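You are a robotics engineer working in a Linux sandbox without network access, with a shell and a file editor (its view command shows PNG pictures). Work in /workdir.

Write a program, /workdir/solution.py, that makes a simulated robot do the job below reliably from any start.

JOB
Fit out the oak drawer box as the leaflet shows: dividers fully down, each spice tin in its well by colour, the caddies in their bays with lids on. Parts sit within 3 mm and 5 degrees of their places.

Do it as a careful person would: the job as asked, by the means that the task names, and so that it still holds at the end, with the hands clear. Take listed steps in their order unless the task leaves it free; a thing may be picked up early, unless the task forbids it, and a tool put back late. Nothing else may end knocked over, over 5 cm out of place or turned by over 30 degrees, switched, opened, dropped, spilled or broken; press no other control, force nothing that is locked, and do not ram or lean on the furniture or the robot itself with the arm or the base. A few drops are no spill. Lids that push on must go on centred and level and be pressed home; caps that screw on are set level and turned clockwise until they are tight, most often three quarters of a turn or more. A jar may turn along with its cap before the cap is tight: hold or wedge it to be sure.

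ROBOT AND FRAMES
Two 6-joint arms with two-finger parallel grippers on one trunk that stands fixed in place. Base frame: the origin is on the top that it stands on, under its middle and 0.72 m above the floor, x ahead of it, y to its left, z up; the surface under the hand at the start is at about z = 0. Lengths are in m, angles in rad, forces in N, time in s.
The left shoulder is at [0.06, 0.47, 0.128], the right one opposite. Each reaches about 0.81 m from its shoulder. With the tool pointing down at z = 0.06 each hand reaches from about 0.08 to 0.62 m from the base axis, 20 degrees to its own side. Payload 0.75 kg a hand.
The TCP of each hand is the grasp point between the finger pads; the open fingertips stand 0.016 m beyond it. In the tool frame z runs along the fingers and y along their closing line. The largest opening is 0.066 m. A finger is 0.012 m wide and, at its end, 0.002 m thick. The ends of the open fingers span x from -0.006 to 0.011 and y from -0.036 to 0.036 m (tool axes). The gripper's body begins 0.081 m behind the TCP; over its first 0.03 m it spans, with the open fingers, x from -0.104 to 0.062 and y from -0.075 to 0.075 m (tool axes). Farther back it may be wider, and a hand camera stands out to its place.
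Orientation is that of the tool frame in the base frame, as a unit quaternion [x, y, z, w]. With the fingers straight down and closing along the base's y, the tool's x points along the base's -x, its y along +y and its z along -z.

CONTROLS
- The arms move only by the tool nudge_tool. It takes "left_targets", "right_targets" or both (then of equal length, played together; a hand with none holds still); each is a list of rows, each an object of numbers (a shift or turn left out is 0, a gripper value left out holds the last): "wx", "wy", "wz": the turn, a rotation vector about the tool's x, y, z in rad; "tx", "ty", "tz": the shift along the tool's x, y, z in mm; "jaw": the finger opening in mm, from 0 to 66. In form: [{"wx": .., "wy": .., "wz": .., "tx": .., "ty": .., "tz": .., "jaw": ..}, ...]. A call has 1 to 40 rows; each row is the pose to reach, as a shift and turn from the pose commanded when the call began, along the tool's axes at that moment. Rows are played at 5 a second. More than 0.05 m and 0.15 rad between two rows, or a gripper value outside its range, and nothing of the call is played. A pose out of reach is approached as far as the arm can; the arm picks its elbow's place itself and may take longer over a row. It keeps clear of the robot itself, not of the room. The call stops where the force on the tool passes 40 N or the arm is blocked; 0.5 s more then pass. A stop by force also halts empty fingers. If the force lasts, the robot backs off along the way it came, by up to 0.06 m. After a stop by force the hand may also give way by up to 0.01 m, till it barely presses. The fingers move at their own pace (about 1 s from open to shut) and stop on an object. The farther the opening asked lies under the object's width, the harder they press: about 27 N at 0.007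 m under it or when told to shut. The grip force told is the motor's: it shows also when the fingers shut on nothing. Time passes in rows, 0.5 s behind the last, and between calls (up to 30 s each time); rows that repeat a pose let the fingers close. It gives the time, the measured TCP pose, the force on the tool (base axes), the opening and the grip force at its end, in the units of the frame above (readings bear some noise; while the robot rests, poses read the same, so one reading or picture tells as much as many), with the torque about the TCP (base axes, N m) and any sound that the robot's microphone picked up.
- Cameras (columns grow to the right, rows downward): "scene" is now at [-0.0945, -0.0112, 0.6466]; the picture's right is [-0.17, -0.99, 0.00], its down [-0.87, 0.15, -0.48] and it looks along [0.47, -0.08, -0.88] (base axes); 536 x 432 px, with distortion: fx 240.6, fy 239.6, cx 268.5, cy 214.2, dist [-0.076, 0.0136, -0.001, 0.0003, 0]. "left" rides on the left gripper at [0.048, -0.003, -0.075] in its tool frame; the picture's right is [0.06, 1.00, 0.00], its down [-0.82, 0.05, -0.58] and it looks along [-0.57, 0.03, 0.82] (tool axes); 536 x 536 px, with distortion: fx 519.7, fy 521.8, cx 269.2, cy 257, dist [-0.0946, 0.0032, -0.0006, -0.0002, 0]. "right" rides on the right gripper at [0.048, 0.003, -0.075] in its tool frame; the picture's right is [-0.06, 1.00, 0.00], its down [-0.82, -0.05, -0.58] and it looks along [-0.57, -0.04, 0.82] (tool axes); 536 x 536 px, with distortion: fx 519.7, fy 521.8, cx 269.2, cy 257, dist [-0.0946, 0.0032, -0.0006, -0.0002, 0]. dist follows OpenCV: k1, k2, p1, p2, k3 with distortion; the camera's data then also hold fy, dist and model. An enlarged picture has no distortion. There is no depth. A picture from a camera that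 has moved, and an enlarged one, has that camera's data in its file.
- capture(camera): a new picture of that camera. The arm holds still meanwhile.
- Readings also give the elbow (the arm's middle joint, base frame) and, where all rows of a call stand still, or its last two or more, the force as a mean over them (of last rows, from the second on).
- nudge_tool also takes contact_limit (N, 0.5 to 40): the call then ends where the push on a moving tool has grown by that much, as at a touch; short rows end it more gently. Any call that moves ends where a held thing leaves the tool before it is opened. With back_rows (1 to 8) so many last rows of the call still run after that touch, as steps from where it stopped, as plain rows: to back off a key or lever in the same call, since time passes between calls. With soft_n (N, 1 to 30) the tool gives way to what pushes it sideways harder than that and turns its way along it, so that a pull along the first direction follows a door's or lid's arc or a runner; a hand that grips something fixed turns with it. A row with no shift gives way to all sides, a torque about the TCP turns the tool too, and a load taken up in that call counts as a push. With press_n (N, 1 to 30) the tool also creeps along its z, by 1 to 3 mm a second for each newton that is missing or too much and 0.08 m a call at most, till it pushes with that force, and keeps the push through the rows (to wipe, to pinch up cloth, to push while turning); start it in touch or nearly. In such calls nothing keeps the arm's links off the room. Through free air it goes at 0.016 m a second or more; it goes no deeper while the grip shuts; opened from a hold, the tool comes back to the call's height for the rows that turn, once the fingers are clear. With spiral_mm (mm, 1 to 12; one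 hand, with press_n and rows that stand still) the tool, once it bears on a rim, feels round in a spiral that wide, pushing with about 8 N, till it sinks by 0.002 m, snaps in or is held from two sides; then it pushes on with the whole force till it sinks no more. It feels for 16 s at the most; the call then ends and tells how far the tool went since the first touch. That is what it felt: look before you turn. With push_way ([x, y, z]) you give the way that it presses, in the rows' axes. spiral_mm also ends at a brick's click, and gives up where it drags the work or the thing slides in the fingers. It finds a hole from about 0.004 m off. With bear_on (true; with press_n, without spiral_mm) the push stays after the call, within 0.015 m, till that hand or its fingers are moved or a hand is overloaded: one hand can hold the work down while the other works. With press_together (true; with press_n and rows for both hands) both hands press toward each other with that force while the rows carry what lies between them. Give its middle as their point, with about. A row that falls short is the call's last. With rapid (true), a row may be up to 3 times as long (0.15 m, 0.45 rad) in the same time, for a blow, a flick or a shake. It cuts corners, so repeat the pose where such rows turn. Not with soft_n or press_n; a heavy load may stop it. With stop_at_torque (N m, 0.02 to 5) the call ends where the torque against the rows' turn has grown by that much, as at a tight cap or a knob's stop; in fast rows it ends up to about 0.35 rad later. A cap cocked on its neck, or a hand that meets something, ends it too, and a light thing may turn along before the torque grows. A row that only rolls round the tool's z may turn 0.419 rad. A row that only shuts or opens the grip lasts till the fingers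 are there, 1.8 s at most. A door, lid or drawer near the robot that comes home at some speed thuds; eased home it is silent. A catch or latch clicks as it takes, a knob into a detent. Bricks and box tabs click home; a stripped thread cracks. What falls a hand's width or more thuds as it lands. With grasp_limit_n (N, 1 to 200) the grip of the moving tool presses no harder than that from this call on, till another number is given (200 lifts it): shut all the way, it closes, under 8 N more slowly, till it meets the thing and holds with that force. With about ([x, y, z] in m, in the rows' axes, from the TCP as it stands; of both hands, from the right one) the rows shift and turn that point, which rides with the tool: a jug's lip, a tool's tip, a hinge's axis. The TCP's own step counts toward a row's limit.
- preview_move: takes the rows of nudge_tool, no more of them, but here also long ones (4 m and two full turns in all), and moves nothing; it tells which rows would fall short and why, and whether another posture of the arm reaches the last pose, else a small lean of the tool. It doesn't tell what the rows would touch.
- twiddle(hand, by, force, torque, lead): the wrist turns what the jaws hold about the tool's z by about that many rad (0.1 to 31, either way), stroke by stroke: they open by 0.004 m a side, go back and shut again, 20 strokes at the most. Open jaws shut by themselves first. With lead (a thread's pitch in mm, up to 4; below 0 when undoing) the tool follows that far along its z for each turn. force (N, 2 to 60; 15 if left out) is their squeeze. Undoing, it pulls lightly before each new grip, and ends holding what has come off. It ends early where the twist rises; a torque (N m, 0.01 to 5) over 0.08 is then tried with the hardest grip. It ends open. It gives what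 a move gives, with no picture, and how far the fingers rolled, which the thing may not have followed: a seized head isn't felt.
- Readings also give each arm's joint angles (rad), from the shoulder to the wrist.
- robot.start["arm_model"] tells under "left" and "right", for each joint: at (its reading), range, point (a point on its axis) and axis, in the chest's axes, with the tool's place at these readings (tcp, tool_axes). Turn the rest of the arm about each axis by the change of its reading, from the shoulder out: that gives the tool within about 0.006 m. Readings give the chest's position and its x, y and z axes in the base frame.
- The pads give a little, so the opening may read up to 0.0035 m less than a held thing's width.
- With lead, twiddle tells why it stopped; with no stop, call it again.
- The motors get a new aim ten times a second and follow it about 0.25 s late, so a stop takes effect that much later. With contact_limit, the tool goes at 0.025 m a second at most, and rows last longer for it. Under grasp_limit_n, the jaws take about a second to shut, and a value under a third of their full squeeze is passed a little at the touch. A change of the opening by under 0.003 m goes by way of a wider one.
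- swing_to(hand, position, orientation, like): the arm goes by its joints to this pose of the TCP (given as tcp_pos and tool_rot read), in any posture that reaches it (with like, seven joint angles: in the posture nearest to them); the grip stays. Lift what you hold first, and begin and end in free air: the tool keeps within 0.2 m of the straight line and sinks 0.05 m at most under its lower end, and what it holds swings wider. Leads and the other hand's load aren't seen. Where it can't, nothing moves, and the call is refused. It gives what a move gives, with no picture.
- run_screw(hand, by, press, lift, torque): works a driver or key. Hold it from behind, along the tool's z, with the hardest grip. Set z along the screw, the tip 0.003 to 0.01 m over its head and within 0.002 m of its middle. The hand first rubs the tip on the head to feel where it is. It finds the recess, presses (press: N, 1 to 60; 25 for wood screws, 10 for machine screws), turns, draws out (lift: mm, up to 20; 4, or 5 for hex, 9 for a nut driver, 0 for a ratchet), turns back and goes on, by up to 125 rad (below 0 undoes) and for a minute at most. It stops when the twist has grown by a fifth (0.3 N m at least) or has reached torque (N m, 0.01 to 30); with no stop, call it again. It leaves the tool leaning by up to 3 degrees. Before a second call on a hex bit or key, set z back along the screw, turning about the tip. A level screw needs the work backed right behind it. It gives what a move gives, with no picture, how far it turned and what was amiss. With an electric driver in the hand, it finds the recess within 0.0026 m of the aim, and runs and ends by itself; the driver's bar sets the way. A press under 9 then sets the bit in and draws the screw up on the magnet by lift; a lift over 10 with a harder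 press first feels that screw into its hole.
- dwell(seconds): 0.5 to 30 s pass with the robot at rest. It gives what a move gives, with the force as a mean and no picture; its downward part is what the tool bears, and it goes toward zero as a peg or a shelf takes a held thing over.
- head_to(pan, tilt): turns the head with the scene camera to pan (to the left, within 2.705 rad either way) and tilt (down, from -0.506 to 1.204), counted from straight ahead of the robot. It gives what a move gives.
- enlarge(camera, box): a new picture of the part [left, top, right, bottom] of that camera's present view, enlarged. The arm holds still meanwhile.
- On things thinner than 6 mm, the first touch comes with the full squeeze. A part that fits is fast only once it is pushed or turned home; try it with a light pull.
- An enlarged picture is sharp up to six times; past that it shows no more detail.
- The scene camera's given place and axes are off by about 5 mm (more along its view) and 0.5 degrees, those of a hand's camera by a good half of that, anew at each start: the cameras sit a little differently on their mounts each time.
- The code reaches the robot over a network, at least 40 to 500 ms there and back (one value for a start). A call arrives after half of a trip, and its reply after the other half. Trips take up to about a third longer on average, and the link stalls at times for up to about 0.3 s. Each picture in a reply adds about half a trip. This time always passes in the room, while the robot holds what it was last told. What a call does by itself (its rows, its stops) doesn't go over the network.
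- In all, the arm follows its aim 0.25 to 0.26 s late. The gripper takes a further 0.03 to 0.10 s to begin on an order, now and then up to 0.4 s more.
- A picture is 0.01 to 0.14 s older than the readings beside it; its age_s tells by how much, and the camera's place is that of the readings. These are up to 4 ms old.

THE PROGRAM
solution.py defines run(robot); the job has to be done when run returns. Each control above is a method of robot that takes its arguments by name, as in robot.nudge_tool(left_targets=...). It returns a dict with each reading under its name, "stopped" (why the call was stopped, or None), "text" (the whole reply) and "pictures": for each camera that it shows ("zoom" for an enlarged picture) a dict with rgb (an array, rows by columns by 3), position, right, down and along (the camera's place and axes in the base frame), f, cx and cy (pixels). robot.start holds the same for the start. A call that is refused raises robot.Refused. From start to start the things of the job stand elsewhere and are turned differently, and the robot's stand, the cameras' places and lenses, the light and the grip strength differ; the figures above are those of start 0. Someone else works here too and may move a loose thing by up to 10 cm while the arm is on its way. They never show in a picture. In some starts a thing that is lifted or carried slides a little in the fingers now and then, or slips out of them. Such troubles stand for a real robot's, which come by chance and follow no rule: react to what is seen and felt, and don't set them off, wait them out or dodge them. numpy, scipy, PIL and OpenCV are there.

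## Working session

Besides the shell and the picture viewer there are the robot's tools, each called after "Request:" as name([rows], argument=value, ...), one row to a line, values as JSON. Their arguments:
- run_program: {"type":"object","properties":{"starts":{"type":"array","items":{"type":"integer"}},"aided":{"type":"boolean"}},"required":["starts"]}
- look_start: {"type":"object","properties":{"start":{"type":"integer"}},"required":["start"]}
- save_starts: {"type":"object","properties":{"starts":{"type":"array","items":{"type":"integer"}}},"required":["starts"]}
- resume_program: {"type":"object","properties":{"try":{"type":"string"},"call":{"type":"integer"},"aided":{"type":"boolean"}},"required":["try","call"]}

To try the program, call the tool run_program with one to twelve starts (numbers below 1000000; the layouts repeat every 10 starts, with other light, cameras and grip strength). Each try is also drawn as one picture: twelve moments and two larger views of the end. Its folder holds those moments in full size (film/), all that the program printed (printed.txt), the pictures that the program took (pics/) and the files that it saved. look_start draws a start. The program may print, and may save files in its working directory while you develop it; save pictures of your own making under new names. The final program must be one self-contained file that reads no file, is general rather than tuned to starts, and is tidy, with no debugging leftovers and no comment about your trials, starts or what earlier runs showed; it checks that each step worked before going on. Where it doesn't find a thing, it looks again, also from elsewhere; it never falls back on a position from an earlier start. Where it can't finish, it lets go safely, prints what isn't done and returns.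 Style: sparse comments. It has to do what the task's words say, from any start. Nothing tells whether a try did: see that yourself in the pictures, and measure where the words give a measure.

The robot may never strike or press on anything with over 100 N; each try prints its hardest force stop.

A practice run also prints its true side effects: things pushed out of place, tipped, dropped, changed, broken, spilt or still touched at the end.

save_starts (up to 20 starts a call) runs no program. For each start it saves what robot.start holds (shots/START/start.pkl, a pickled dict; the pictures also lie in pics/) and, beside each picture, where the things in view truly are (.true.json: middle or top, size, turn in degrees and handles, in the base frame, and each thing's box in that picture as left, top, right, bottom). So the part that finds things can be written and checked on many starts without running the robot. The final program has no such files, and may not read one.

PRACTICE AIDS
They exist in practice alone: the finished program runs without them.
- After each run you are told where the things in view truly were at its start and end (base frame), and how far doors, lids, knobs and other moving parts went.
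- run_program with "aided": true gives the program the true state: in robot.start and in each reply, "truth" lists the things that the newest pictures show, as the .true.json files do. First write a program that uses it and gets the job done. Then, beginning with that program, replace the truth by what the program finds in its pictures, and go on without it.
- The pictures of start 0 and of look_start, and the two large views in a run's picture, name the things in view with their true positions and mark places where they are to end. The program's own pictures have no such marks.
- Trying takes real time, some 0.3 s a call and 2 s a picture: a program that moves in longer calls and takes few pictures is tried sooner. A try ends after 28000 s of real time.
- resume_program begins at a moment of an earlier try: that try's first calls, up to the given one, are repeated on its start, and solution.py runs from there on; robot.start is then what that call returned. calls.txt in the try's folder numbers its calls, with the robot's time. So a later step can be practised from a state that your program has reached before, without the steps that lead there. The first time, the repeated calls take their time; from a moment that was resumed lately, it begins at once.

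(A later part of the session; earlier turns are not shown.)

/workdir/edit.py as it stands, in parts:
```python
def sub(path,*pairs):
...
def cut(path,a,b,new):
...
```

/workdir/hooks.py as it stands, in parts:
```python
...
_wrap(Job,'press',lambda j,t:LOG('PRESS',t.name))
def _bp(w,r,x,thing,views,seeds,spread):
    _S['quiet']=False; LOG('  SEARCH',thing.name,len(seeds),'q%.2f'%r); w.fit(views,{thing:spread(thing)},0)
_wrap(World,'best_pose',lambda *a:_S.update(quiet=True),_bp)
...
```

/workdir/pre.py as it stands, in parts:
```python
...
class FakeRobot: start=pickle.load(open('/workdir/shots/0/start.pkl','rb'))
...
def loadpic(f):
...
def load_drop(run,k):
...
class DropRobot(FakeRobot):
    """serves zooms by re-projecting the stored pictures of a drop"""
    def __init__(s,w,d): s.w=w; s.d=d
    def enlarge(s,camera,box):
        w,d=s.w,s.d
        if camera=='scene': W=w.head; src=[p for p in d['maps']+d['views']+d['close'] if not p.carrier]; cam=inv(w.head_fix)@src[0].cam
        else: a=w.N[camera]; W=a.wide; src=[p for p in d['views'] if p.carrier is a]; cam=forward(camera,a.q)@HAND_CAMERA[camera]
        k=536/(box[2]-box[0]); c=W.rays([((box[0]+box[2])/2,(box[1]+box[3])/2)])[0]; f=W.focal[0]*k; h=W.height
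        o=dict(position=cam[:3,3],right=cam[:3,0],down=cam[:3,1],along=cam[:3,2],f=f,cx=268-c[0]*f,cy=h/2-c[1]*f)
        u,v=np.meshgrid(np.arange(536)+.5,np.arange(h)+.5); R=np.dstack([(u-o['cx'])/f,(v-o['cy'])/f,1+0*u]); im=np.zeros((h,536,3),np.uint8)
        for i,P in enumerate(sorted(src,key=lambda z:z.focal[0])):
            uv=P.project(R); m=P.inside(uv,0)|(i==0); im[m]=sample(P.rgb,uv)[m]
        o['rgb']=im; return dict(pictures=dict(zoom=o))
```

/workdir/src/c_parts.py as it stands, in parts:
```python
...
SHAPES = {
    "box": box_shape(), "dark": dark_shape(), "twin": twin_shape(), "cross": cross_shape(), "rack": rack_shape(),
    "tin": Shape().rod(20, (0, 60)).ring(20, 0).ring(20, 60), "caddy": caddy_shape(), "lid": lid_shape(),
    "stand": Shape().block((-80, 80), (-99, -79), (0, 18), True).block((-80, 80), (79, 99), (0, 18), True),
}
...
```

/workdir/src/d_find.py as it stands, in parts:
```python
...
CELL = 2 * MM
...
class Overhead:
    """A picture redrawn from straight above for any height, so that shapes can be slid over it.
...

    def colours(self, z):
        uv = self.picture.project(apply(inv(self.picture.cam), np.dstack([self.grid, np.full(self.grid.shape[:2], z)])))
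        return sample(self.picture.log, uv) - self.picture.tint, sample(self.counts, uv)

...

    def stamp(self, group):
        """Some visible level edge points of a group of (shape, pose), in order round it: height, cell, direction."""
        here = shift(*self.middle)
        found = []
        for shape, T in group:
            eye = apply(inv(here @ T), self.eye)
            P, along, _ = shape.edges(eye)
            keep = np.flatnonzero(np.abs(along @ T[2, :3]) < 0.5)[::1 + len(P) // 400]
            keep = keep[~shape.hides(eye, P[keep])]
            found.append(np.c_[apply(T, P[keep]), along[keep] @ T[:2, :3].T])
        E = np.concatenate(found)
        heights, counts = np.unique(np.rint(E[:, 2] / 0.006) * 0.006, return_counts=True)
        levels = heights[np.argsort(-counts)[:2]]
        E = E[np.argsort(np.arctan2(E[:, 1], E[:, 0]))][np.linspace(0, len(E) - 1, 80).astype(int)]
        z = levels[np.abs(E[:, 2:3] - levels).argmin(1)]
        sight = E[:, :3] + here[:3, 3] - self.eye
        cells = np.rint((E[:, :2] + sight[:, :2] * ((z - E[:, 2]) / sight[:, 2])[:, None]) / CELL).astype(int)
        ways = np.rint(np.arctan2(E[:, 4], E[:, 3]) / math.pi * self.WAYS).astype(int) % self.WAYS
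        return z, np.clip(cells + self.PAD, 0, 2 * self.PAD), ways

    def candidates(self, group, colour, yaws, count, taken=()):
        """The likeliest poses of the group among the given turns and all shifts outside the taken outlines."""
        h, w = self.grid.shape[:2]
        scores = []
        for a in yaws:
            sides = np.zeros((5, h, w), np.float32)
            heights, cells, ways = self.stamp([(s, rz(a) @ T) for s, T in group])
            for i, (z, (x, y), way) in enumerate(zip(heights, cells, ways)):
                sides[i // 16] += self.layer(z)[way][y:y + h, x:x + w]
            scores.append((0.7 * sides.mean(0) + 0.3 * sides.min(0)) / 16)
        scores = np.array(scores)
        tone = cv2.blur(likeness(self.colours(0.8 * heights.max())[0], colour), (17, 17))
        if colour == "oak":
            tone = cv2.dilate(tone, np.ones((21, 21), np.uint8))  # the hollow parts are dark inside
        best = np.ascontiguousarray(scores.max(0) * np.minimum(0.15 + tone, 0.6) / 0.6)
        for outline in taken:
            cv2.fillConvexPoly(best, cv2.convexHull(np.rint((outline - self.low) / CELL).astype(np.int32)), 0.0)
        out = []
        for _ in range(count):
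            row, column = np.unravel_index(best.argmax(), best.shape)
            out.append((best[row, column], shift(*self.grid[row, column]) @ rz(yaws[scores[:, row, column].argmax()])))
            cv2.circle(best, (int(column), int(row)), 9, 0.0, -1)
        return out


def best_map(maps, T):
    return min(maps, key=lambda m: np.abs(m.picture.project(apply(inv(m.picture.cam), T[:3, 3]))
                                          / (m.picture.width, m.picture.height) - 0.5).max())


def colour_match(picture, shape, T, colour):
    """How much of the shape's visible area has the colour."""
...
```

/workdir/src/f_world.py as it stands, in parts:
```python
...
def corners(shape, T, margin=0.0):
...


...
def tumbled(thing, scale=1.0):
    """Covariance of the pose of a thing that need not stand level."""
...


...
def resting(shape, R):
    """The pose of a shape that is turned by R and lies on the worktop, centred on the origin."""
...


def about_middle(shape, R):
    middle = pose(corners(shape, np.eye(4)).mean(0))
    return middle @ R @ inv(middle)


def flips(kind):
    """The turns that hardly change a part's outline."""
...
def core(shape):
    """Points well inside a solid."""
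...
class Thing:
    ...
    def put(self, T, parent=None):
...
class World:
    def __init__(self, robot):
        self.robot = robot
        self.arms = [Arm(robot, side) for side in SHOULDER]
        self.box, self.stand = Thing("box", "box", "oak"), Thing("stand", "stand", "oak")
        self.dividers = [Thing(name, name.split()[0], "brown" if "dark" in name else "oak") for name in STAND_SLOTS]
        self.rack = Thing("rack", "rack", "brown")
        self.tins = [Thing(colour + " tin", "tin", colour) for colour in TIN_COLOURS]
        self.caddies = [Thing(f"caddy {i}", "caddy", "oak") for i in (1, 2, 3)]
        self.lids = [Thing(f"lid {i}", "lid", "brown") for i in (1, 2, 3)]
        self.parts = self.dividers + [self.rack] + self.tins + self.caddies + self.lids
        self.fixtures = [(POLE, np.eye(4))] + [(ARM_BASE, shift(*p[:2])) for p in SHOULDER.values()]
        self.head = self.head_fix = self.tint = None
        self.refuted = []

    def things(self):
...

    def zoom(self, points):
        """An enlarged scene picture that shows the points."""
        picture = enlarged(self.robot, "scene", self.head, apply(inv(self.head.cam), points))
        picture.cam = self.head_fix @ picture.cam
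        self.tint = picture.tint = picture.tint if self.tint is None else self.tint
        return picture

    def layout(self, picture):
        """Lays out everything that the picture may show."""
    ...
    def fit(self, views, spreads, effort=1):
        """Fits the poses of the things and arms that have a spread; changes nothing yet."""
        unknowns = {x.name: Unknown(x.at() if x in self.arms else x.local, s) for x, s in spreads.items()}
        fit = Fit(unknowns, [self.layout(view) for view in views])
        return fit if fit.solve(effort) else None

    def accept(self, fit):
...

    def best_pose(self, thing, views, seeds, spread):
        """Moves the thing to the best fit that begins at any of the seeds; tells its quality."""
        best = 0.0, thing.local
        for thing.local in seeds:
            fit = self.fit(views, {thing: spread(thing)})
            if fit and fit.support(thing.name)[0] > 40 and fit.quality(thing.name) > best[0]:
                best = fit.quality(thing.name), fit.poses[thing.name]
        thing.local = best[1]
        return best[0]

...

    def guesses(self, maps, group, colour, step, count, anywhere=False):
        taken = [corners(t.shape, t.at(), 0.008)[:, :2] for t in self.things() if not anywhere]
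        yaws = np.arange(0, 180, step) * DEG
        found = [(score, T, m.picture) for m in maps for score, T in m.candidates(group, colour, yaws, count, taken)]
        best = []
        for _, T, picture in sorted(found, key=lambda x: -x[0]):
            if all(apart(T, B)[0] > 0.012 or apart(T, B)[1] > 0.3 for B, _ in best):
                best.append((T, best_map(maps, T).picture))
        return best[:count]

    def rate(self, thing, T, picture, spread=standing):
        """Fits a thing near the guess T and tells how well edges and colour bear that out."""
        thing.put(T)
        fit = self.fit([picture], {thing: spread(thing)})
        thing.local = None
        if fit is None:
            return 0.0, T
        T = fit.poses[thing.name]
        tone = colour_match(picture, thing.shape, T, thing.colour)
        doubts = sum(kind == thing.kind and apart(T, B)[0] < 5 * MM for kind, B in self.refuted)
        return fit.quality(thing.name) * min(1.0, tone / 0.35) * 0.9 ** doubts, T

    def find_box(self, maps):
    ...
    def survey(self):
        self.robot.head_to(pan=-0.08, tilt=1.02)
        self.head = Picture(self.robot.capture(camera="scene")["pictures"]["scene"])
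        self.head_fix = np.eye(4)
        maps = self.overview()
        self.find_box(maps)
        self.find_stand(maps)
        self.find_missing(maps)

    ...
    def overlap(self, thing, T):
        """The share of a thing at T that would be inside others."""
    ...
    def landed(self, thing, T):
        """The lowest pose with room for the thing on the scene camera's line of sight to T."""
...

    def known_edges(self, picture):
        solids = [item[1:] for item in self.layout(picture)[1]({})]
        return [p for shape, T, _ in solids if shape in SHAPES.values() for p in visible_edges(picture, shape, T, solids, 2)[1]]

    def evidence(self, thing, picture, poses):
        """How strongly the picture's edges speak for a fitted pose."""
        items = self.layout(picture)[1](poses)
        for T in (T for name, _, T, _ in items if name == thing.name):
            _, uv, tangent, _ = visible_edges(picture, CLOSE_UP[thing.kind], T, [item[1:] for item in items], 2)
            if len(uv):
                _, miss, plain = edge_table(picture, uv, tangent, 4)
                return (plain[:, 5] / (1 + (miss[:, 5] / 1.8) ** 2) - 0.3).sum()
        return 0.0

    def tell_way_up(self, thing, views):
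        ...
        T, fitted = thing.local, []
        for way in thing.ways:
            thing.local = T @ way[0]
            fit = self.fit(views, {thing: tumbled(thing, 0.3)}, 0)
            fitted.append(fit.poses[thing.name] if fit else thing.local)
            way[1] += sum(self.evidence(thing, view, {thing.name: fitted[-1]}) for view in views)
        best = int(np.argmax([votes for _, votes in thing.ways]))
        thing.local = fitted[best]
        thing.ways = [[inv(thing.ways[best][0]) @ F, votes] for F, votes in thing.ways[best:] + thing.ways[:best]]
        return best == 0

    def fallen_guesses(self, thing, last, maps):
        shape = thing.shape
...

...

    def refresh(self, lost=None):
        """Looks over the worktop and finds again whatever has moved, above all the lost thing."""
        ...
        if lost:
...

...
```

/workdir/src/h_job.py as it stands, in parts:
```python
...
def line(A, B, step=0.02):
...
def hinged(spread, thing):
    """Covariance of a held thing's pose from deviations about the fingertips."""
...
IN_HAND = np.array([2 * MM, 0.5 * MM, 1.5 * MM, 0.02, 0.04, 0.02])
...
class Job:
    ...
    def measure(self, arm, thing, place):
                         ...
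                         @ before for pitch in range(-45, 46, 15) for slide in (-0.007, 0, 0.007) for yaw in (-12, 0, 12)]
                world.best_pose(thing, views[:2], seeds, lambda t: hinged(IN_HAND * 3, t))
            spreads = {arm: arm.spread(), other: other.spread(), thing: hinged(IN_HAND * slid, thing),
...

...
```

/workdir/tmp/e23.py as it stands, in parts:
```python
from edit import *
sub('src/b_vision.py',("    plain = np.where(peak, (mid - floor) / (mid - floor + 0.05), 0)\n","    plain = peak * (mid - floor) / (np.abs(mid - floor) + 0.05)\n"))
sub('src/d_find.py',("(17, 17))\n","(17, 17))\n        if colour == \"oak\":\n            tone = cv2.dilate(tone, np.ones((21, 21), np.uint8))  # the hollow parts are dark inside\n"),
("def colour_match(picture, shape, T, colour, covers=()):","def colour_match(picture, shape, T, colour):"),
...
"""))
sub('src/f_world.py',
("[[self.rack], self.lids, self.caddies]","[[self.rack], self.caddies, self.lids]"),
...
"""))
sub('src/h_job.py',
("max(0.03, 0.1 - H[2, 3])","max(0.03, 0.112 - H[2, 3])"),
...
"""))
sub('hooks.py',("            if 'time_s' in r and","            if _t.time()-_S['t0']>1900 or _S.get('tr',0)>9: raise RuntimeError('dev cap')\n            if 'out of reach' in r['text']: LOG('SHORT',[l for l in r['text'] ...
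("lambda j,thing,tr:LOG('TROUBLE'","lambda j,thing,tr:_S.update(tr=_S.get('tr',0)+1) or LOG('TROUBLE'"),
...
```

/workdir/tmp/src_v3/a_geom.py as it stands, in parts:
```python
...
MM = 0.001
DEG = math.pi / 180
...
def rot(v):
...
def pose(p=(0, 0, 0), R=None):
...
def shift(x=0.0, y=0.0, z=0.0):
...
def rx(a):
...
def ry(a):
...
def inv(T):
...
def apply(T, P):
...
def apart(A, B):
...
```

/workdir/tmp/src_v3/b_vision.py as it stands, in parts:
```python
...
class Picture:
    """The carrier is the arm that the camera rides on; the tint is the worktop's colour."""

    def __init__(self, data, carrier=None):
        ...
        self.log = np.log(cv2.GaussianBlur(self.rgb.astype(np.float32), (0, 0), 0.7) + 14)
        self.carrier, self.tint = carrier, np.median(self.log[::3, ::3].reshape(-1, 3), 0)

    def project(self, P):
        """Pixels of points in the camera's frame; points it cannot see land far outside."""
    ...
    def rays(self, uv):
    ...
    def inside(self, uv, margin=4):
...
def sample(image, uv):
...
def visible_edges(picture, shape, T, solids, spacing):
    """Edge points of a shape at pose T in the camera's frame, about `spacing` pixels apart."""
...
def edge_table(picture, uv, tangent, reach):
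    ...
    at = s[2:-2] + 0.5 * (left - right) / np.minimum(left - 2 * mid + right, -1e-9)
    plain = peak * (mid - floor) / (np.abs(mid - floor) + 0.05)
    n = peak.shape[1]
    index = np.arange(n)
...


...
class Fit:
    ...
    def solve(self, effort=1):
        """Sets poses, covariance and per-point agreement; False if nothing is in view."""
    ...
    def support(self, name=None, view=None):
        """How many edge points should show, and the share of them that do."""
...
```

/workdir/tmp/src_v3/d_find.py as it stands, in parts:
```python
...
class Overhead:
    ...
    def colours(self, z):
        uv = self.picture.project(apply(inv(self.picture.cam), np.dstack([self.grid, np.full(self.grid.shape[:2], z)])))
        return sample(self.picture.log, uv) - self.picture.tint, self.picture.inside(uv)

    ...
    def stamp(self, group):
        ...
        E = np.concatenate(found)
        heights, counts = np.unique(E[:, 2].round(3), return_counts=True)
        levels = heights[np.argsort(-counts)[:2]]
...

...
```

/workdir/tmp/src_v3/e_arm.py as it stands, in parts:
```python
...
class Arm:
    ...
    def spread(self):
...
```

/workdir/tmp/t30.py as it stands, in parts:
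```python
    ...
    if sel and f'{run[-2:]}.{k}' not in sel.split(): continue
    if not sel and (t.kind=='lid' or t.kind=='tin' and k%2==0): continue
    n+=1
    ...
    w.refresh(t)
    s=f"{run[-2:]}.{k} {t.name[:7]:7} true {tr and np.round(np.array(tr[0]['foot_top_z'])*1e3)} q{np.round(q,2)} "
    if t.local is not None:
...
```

View /workdir/tmp/a.png

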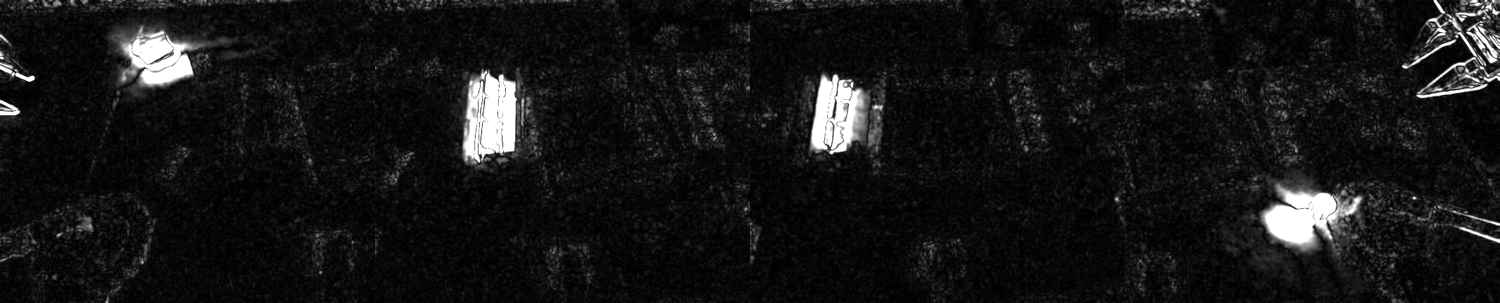

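```bash
cd /workdir; cp tmp/src_v3/d_find.py src/d_find.py; python - <<'E'
from edit import *
sub('src/d_find.py',
('''np.unique(E[:, 2].round(3), return_counts=True)''','''np.unique(np.rint(E[:, 2] / 0.006) * 0.006, return_counts=True)'''),
('''    def colours(self, z):
        uv = self.picture.project(apply(inv(self.picture.cam), np.dstack([self.grid, np.full(self.grid.shape[:2], z)])))
''','''    def plane(self, z):
        return np.dstack([self.grid, np.full(self.grid.shape[:2], z)])

    def colours(self, z):
        uv = self.picture.project(apply(inv(self.picture.cam), self.plane(z)))
'''),
('''    def candidates(self, group, colour, yaws, count, taken=()):
        """The likeliest poses of the group among the given turns and all shifts outside the taken outlines."""''',
'''    def candidates(self, group, colour, yaws, count, chance):
        """The likeliest poses of the group among the given turns and all shifts; chance weighs the places."""'''),
('''np.minimum(0.15 + tone, 0.6) / 0.6)
        for outline in taken:
            cv2.fillConvexPoly(best, cv2.convexHull(np.rint((outline - self.low) / CELL).astype(np.int32)), 0.0)
''','''np.minimum(0.15 + tone, 0.6) / 0.6 * chance)
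'''),
('''    def stamp(self''','''    def outside(self, outlines):
        free = np.ones(self.grid.shape[:2], np.float32)
        for outline in outlines:
            cv2.fillConvexPoly(free, cv2.convexHull(np.rint((outline[:, :2] - self.low) / CELL).astype(np.int32)), 0.0)
        return free

    def stamp(self'''),
('''def best_map(''','''class Change:
    """Where two pictures from the same camera differ."""

    def __init__(self, before, after):
        self.picture = after
        difference = after.log - before.log
        difference = np.abs(difference - np.median(difference.reshape(-1, 3), 0)).max(2)
        self.changed = cv2.blur((difference > 0.06).astype(np.float32), (5, 5))

    def at(self, P):
        return np.minimum(1.0, 1.3 * sample(self.changed, self.picture.project(apply(inv(self.picture.cam), P))))


def best_map('''),
)
sub('src/f_world.py',
('''    def guesses(self, maps, group, colour, step, count, anywhere=False):
        taken = [corners(t.shape, t.at(), 0.008)[:, :2] for t in self.things() if not anywhere]
''','''    def guesses(self, maps, group, colour, step, count, change=None):
        """Likely poses where the picture has changed, or else beside the known things."""
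        taken = [corners(t.shape, t.at(), 0.008) for t in self.things()]
'''),
('''        found = [(score, T, m.picture) for m in maps for score, T in m.candidates(group, colour, yaws, count, taken)]
        best = []
        for _, T, picture in sorted''','''        found, best = [], []
        for m in maps:
            found += m.candidates(group, colour, yaws, count, 0.6 + change.at(m.plane(0.02)) if change else m.outside(taken))
        for _, T in sorted'''),
('''        self.head = self.head_fix = self.tint = None''','''        self.head = self.head_fix = self.tint = self.before = None'''),
('''    def zoom(self, points):''','''    def snapshot(self):
        picture = Picture(self.robot.capture(camera="scene")["pictures"]["scene"])
        picture.cam = self.head_fix @ picture.cam
        return picture

    def zoom(self, points):'''),
('''        self.head = Picture(self.robot.capture(camera="scene")["pictures"]["scene"])
        self.head_fix = np.eye(4)
''','''        self.head_fix = np.eye(4)
        self.head = self.before = self.snapshot()
'''),
('''    def best_pose(self, thing, views, seeds, spread):''','''    def neighbours(self, thing):
        loose = [t for t in self.parts if t.parent is None and t.local is not None and t is not thing]
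        return sorted(loose, key=lambda t: apart(t.at(), thing.at())[0])[:3]

    def surroundings(self, thing, views):
        """Spreads of what else has to be fitted to place a loose thing from these views."""
        return {**{v.carrier: v.carrier.spread() for v in views if v.carrier}, **{t: t.spread for t in self.neighbours(thing)}}

    def best_pose(self, thing, views, seeds, spreads):'''),
('''            fit = self.fit(views, {thing: spread(thing)})
''','''            fit = self.fit(views, spreads())
'''),
('''            fit = self.fit(views, {thing: tumbled(thing, 0.3)}, 0)
            fitted.append(fit.poses[thing.name] if fit else thing.local)
            way[1] += sum(self.evidence(thing, view, {thing.name: fitted[-1]}) for view in views)
''','''            fit = self.fit(views, {thing: tumbled(thing, 0.3), **self.surroundings(thing, views)})
            fitted.append(fit.poses[thing.name] if fit else thing.local)
            way[1] += sum(self.evidence(thing, view, fit.poses) for view in views if fit)
'''),
('''        thing.local = fitted[best]
''','''        thing.local = fitted[best]
        thing.put(grounded(thing.shape, thing.at()), thing.parent)
'''),
('''def about_middle(''','''def grounded(shape, T):
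    """T, or the pose next to it in which the shape lies flat on the worktop."""
    axis = T[:3, np.abs(T[2, :3]).argmax()]
    lean = np.cross(axis * np.sign(axis[2]), (0, 0, 1))
    middle = corners(shape, T).mean(0)
    flat = shift(*middle[:2]) @ resting(shape, pose(R=rot(lean) @ T[:3, :3]))
    return flat if np.linalg.norm(lean) < 0.12 and middle[2] - corners(shape, flat).mean(0)[2] < 5 * MM else T


def about_middle('''),
)
cut('src/f_world.py','    def known_edges(','    def evidence(','')
cut('src/f_world.py','    def fallen_guesses(','    def refresh(','''    def fallen_guesses(self, thing, last, maps, change):
        shape = thing.shape
        rolls = {"tin": (0, 90), "caddy": (0, 45, 90, 270), "lid": (0,), "rack": (0,)}.get(thing.kind, range(0, 180, 30))
        seeds = [shift(z=min(0.0, z * MM - last[2, 3])) @ last for z in (6, 21, 32, 50, 62)]
        for R in [ry(a * DEG) for a in rolls] + [rx(90 * DEG), rx(-90 * DEG)] * (thing.kind == "caddy"):
            rest, step = resting(shape, R), 3 if thing in self.dividers + [self.rack] else 9
            seeds += [self.landed(thing, T @ rest) for T, _ in self.guesses(maps, [(shape, rest)], thing.colour, step, 4, change)]
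        rated = [self.rate(thing, T, best_map(maps, T).picture, tumbled) for T in seeds]
        rated = [(score + 0.2 * change.at(apply(T, core(shape))).mean(), T) for score, T in rated if self.overlap(thing, T) < 0.1]
        return [thing.origin] * (thing.origin is not None) + [T for _, T in sorted(rated, key=lambda x: -x[0])[:8]]

    def find_fallen(self, thing, last, maps):
        """Finds a thing that may lie any way up, also on others."""
        change = Change(self.before, self.snapshot())
        seeds, best = self.fallen_guesses(thing, last, maps, change), (0.48, None)
        while seeds:
            area = corners(thing.shape, seeds[0], 0.04)
            views, seeds, others = self.views(area), [], seeds
            for T in others:
                if np.linalg.norm(corners(thing.shape, T).mean(0) - area.mean(0)) > 0.045:
                    seeds.append(T)
                    continue
                score = self.best_pose(thing, views, [T @ F for F in flips(thing.kind)],
                                       lambda: {thing: tumbled(thing), **self.surroundings(thing, views)})
                T = thing.local
                score *= min(1.0, colour_match(views[0], thing.shape, T, thing.colour) / 0.2)
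                back = thing.origin is not None and apart(T, thing.origin)[0] < 8 * MM
                score += 0.17 * max(0.7 * back, change.at(apply(T, core(thing.shape))).mean())
                if score > best[0] and self.overlap(thing, T) < 0.1:
                    best = score, T
        thing.local = best[1]

''')
sub('src/h_job.py',('''lambda t: hinged(IN_HAND * 3, t))''','''lambda: {thing: hinged(IN_HAND * 3, thing)})'''))
sub('hooks.py',('''w.fit(views,{thing:spread(thing)},0)''','''w.fit(views,spread(),0)'''))
sub('pre.py',('''    def __init__(s,w,d): s.w=w; s.d=d
''','''    def __init__(s,w,d): s.w=w; s.d=d
    def wide(s,maps):
        w=s.w; o=dict(FakeRobot.start['pictures']['scene']); cam=inv(w.head_fix)@w.head.cam
        o.update(position=cam[:3,3],right=cam[:3,0],down=cam[:3,1],along=cam[:3,2]); im=np.full((432,536,3),100,np.uint8)
        R=w.head.rays(np.dstack(np.meshgrid(np.arange(536),np.arange(432)))).reshape(432,536,3)
        for P in maps[::-1]:
            uv=P.project(R); m=P.inside(uv,0); im[m]=np.clip(sample(cv2.GaussianBlur(P.rgb,(0,0),.8),uv)[m]*(100/np.median(P.rgb.reshape(-1,3),0)),0,255)
        o['rgb']=im; return o
    def capture(s,camera): return dict(pictures=dict(scene=s.wide(s.d['maps'])))
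'''))
sub('tmp/t30.py',('''    have=[''','''    w.before=Picture(R.wide(load_drop(run,k-1)[2]['maps'] if k>1 else [Picture(loadpic(f)) for f in sorted(glob.glob(f'/workdir/runs/{run}/pics/*zoom.png'))[:3]]))
    have=['''),("q{np.round(q,2)}","q{np.rint(100*np.array(q))}"),("t.kind=='tin' and k%2==0","t.kind=='tin' and k!=7 or t.kind=='caddy' and tr[0]['foot_top_z'][1]<.055"))
E
export OMP_NUM_THREADS=1 OPENBLAS_NUM_THREADS=1; timeout 560 ./p2.sh tmp/t30.py | sed 's/  */ /g; s/\[ /[/g; s/\.\([] ]\)/\1/g; s/-0\([] ]\)/0\1/g'| cut -c1-150
```

```text
60.1 caddy 1 true [0 56] q[49 54 35 30 18 18 32 16] err [1 1 0] z 0 56 up [1 -0.1 0 ] y.1.0 ways [-303 -8 -67] 26s
62.1 dark di true [6 46] q[64 49 38 44 42 53 28 24] err [2 0 0] z 6 47 up [0 0 1] y.1.0 ways [-47 -44 -47] 32s
62.2 twin di true [18 58] q[38 49 47 37 40 42 25 28] err [10 26 0] z 17 58 up [0 0 -1] y.1.0 ways [-28 -32 -1] 30s
63.1 dark di true [2 10] q[60 51 51 48 46 48 43 36 19 35 34 34 34 34 34 35] err [-1 0 3] z 1 17 up [0 -1 0.2] y.1.0 ways [-23 -58 -16] 36s
63.2 twin di true [18 26] q[30 28 31 29 32 40 40 46 33 33 33 33 33 15 32 15] err [2 1 0] z 18 26 up [0 -1 0] y.-1.0 ways [-28 -114 -124] 34s
64.1 dark di true [2 10] q[63 42 53 45 45 38 35 24] err [-1 1 -2] z 0 8 up [0 1 0] y.1.0 ways [-97 -8 -105] 28s
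64.2 twin di true [18 58] q[38 38 39 38 41 27 27 45] err [17 16 -8] z 15 46 up [0 -0.8 -0.6] y.1.0 ways [-8 -23 -17] 25s
65.1 dark di true [6 46] q[42 39 32 45 37 57 43 76] err [1 98 6] z 18 46 up [0 0.9 -0.5] y.1.0 ways [-30 -2 -38] 25s
65.2 twin di true [] q[52 52 50 43 45 31 40 45] err [] z 17 57 up [0 0.3 -1 ] y.1.0 ways [-2 -67 -63] 22s
65.4 caddy 2 true [0 56] q[47 47 47 28 28 30 29 26] err [-1 -1 0] z 0 56 up [0.9 0.4 0 ] y.1.0 ways [-9 -58 -49] 11s
65.7 black t true [-8 48] q[46 23 23 36 17 23 20 20] err [-1 0 0] z 0 40 up [-0.3 1 0 ] y.-0.2 ways [-37] 5s
66.1 dark di true [6 46] q[61 42 26 30 38 37 32 34] err [0 1 0] z 6 46 up [0 0 1] y.1.0 ways [-44 -51 -49] 27s
66.2 twin di true [18 26] q[60 43 44 36 40 35 33 37] err [0 0 0] z 18 26 up [0.1 -1 0 ] y.1.0 ways [-173 -172 -42] 28s
66.7 green t true [0 60] q[] err [1 0 0] z 0 60 up [0 0 1] y.1.0 ways [-32] 1s
68.1 dark di true [18 26] q[53 43 38 34 28 40 34 29] err [-3 -1 2] z 17 31 up [-0.1 1 0 ] y.1.0 ways [-27 -3 -37] 28s
68.2 twin di true [6 46] q[57 45 45 41 43 45 42 27] err [1 1 0] z 6 47 up [0 -0.1 1 ] y.1.0 ways [-19 -53 -44] 26s
68.4 caddy 2 true [0 73] q[] err [171 -68 -9] z 0 54 up [0 0 1] y.0.7 ways [-91 -77 -117] 2s
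68.7 white t true [0 60] q[] err [-2 0 0] z 0 60 up [0 0 1] y.1.0 ways [-41] 1s
69.1 dark di true [5 61] q[42 40 38 40 37 69 42 31] err [3 0 0] z 5 61 up [0.1 0 1 ] y.1.0 ways [-53 -65 -62] 25s
69.2 twin di true [18 58] q[31 29 40 40 43 34 27 63] err [3 0 0] z 18 58 up [0 0 1] y.1.0 ways [-72 -76 -35] 25s
69.3 caddy 1 true [0 56] q[] err [3 -1 -1] z 0 54 up [0 0 1] y.1.0 ways [-136 -140 -141] 2s
69.7 black t true [0 60] q[] err [-1 0 0] z 0 60 up [0 0 1] y.1.0 ways [-47] 2s
```

```bash
cd /workdir; python - <<'E'
from edit import *
sub('src/b_vision.py',
('''np.median(self.log[::3, ::3].reshape(-1, 3), 0)
''','''np.median(self.log[::3, ::3].reshape(-1, 3), 0)
        self.weight = np.ones(self.rgb.shape[:2], np.float32)
'''),
('''    """The carrier is the arm that the camera rides on; the tint is the worktop's colour."""''',
'''    """The carrier is the arm that the camera rides on, the tint the worktop's colour; weight says where edges count."""'''),
('''(np.abs(mid - floor) + 0.05)
''','''(np.abs(mid - floor) + 0.05) * sample(picture.weight, line[:, 2:-2])
'''))
sub('src/d_find.py',('''- self.picture.tint, self.picture.inside(uv)''','''- self.picture.tint, self.picture.inside(uv) * sample(self.picture.weight, uv)'''))
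sub('src/f_world.py',
('''            if fit and fit.support(thing.name)[0] > 40 and fit.quality(thing.name) > best[0]:
                best = fit.quality(thing.name), fit.poses[thing.name]
''','''            if fit:
                count = fit.support(thing.name)[0]
                quality = (fit.quality(thing.name) * count + 20) / (count + 100)
                best = max(best, (quality, fit.poses[thing.name]), key=lambda x: x[0])
'''),
('''    def evidence(self''','''    def explain_away(self, picture):
        """Lets the edges of the known things count for little."""
        solids = [item[1:] for item in self.layout(picture)[1]({})]
        for shape, T, _ in solids:
            for u, v in visible_edges(picture, shape, T, solids, 2)[1] if shape in SHAPES.values() else ():
                cv2.circle(picture.weight, (round(u), round(v)), 2, 0.35, -1)
        return picture

    def evidence(self'''),
('''    def neighbours(self, thing):
        loose = [t for t in self.parts if t.parent is None and t.local is not None and t is not thing]
        return sorted(loose, key=lambda t: apart(t.at(), thing.at())[0])[:3]

    def surroundings(self, thing, views):
        """Spreads of what else has to be fitted to place a loose thing from these views."""
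        return {**{v.carrier: v.carrier.spread() for v in views if v.carrier}, **{t: t.spread for t in self.neighbours(thing)}}
''','''    def neighbours(self, thing, T):
        loose = [t for t in self.parts if t.parent is None and t.local is not None and t is not thing]
        return sorted(loose, key=lambda t: apart(t.at(), T)[0])[:3]

    def surroundings(self, thing, T, views):
        """Spreads of what else has to be fitted to place a thing near T from these views."""
        return {**{v.carrier: v.carrier.spread() for v in views if v.carrier},
                **{t: t.spread for t in self.neighbours(thing, T)}}
'''),
('''tumbled(thing, 0.3), **self.surroundings(thing, views)})''','''tumbled(thing, 0.4), **self.surroundings(thing, thing.at(), views)}, 2)'''),
('''        shape = thing.shape
        rolls =''','''        shape = thing.shape
        maps = [Overhead(self.explain_away(m.picture)) for m in maps]
        rolls ='''),
)
cut('src/f_world.py','        seeds, best = self.fallen_guesses(','    def refresh(','''        seeds, best = self.fallen_guesses(thing, last, maps, change), (0.44, None)
        views, area = [], np.full((1, 3), np.inf)
        for T in sorted(seeds, key=lambda T: corners(thing.shape, T)[:, 1].mean()):
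            thing.local = None
            if np.linalg.norm(corners(thing.shape, T).mean(0) - area.mean(0)) > 0.04:
                area = corners(thing.shape, T, 0.04)
                views = self.views(area)
                fit = self.fit(views, self.surroundings(thing, T, views), 2)
                if fit and fit.support()[1] > 0.55:
                    self.accept(fit)
                views = [self.explain_away(view) for view in views]
            score = self.best_pose(thing, views, [T @ F for F in flips(thing.kind)], tumbled, 3)
            T = thing.local
            score *= min(1.0, colour_match(views[0], thing.shape, T, thing.colour) / 0.2) * self.trust(thing, T)
            back = thing.origin is not None and apart(T, thing.origin)[0] < 8 * MM
            score += 0.15 * max(back, change.at(apply(T, core(thing.shape))).mean())
            if score > best[0] and self.overlap(thing, T) < 0.1:
                best = score, T
        thing.local = best[1]

''')
sub('src/f_world.py',
('''    def best_pose(self, thing, views, seeds, spreads):''','''    def best_pose(self, thing, views, seeds, spread, effort=1):'''),
('''self.fit(views, spreads())''','''self.fit(views, {thing: spread(thing)}, effort)'''),
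('''        doubts = sum(kind == thing.kind and apart(T, B)[0] < 5 * MM for kind, B in self.refuted)
        return fit.quality(thing.name) * min(1.0, tone / 0.35) * 0.9 ** doubts, T
''','''        return fit.quality(thing.name) * min(1.0, tone / 0.35) * self.trust(thing, T), T

    def trust(self, thing, T):
        return 0.9 ** sum(kind == thing.kind and apart(T, B)[0] < 5 * MM for kind, B in self.refuted)
'''),
('''        return fit if fit.solve(effort) else None''','''        return fit if unknowns and fit.solve(effort) else None'''))
sub('src/h_job.py',('''lambda: {thing: hinged(IN_HAND * 3, thing)})''','''lambda t: hinged(IN_HAND * 3, t))'''))
sub('hooks.py',('''w.fit(views,spread(),0)''','''w.fit(views,{thing:spread(thing)},0)'''),('seeds,spread):','seeds,spread,*a):'))
E
export OMP_NUM_THREADS=1 OPENBLAS_NUM_THREADS=1; timeout 570 ./p2.sh tmp/t30.py | sed 's/  */ /g; s/\[ /[/g; s/\.\([] ]\)/\1/g; s/-0\([] ]\)/0\1/g'| grep -v 'q\[\]' | cut -c1-150
```

```text
60.1 caddy 1 true [0 56] q[31 31 41 41 41 31 32 29] err [1 1 0] z 0 56 up [1 -0.1 0 ] y.1.0 ways [-262 -12 -144] 17s
62.1 dark di true [6 46] q[52 43 30 52 44 43 38 42] err [2 0 0] z 6 47 up [0 0 1] y.1.0 ways [-46 -44 -50] 20s
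62.2 twin di true [18 58] q[39 39 38 40 40 29 39 41] err [2 7 3] z 21 61 up [0 -0.4 0.9] y.1.0 ways [-5 -77 -69] 21s
63.1 dark di true [2 10] q[42 42 35 46 33 37 36 35 19 28 27 28 28 28 28 28] err [-1 1 2] z 0 16 up [0 -1 0.2] y.1.0 ways [-33 -72 -29] 26s
63.2 twin di true [18 26] q[33 34 32 30 32 39 28 26 19 26 26 26 26 26 27 27] err [1 1 0] z 17 26 up [0 -1 0] y.1.0 ways [-184 -204 -19] 28s
64.1 dark di true [2 10] q[30 41 50 50 43 39 50 37] err [-1 1 -2] z 0 8 up [0 1 0] y.1.0 ways [-40 -13 -49] 21s
64.2 twin di true [18 58] q[35 43 43 43 35 30 29 35] err [-1 1 0] z 18 58 up [0 0 1] y.1.0 ways [-165 -171 -57] 21s
65.1 dark di true [6 46] q[31 27 40 48 48 37 48 34] err [-1 -1 0] z 6 46 up [0 0 1] y.1.0 ways [-27 -37 -29] 23s
65.2 twin di true [] q[34 36 36 30 38 35 37 39] err [] z 17 58 up [0 0.3 -1 ] y.1.0 ways [-19 -26 -10] 22s
65.4 caddy 2 true [0 56] q[25 25 37 38 38 28 27 25] err [0 -1 0] z 0 56 up [0.9 0.4 0 ] y.1.0 ways [-21 -77 -73] 14s
65.7 black t true [-8 48] q[19 20 33 22 21 21 20 20] err [0 1 0] z 0 40 up [-0.3 0.9 0 ] y.-0.3 ways [-17] 7s
66.1 dark di true [6 46] q[28 30 48 48 37 48 37 38] err [0 1 0] z 5 46 up [0 0 1] y.1.0 ways [-39 -47 -44] 20s
66.2 twin di true [18 26] q[32 36 38 46 31 33 29 31] err [0 0 0] z 18 26 up [0.1 -1 0 ] y.1.0 ways [-155 -166 -45] 21s
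68.1 dark di true [18 26] q[25 27 33 45 36 45 32 37] err [1 0 0] z 18 26 up [-0.1 1 0 ] y.1.0 ways [-34 -7 -46] 20s
68.2 twin di true [6 46] q[30 40 37 31 45 42 52 39] err [1 1 0] z 6 47 up [0 -0.1 1 ] y.1.0 ways [-133 -136 -30] 20s
69.1 dark di true [5 61] q[29 53 44 53 53 54 44 38] err [3 0 0] z 5 61 up [0.1 0 1 ] y.1.0 ways [-48 -58 -61] 19s
69.2 twin di true [18 58] q[33 41 36 42 41 32 37 40] err [3 0 0] z 18 58 up [0 0 1] y.1.0 ways [-134 -141 -42] 19s
```

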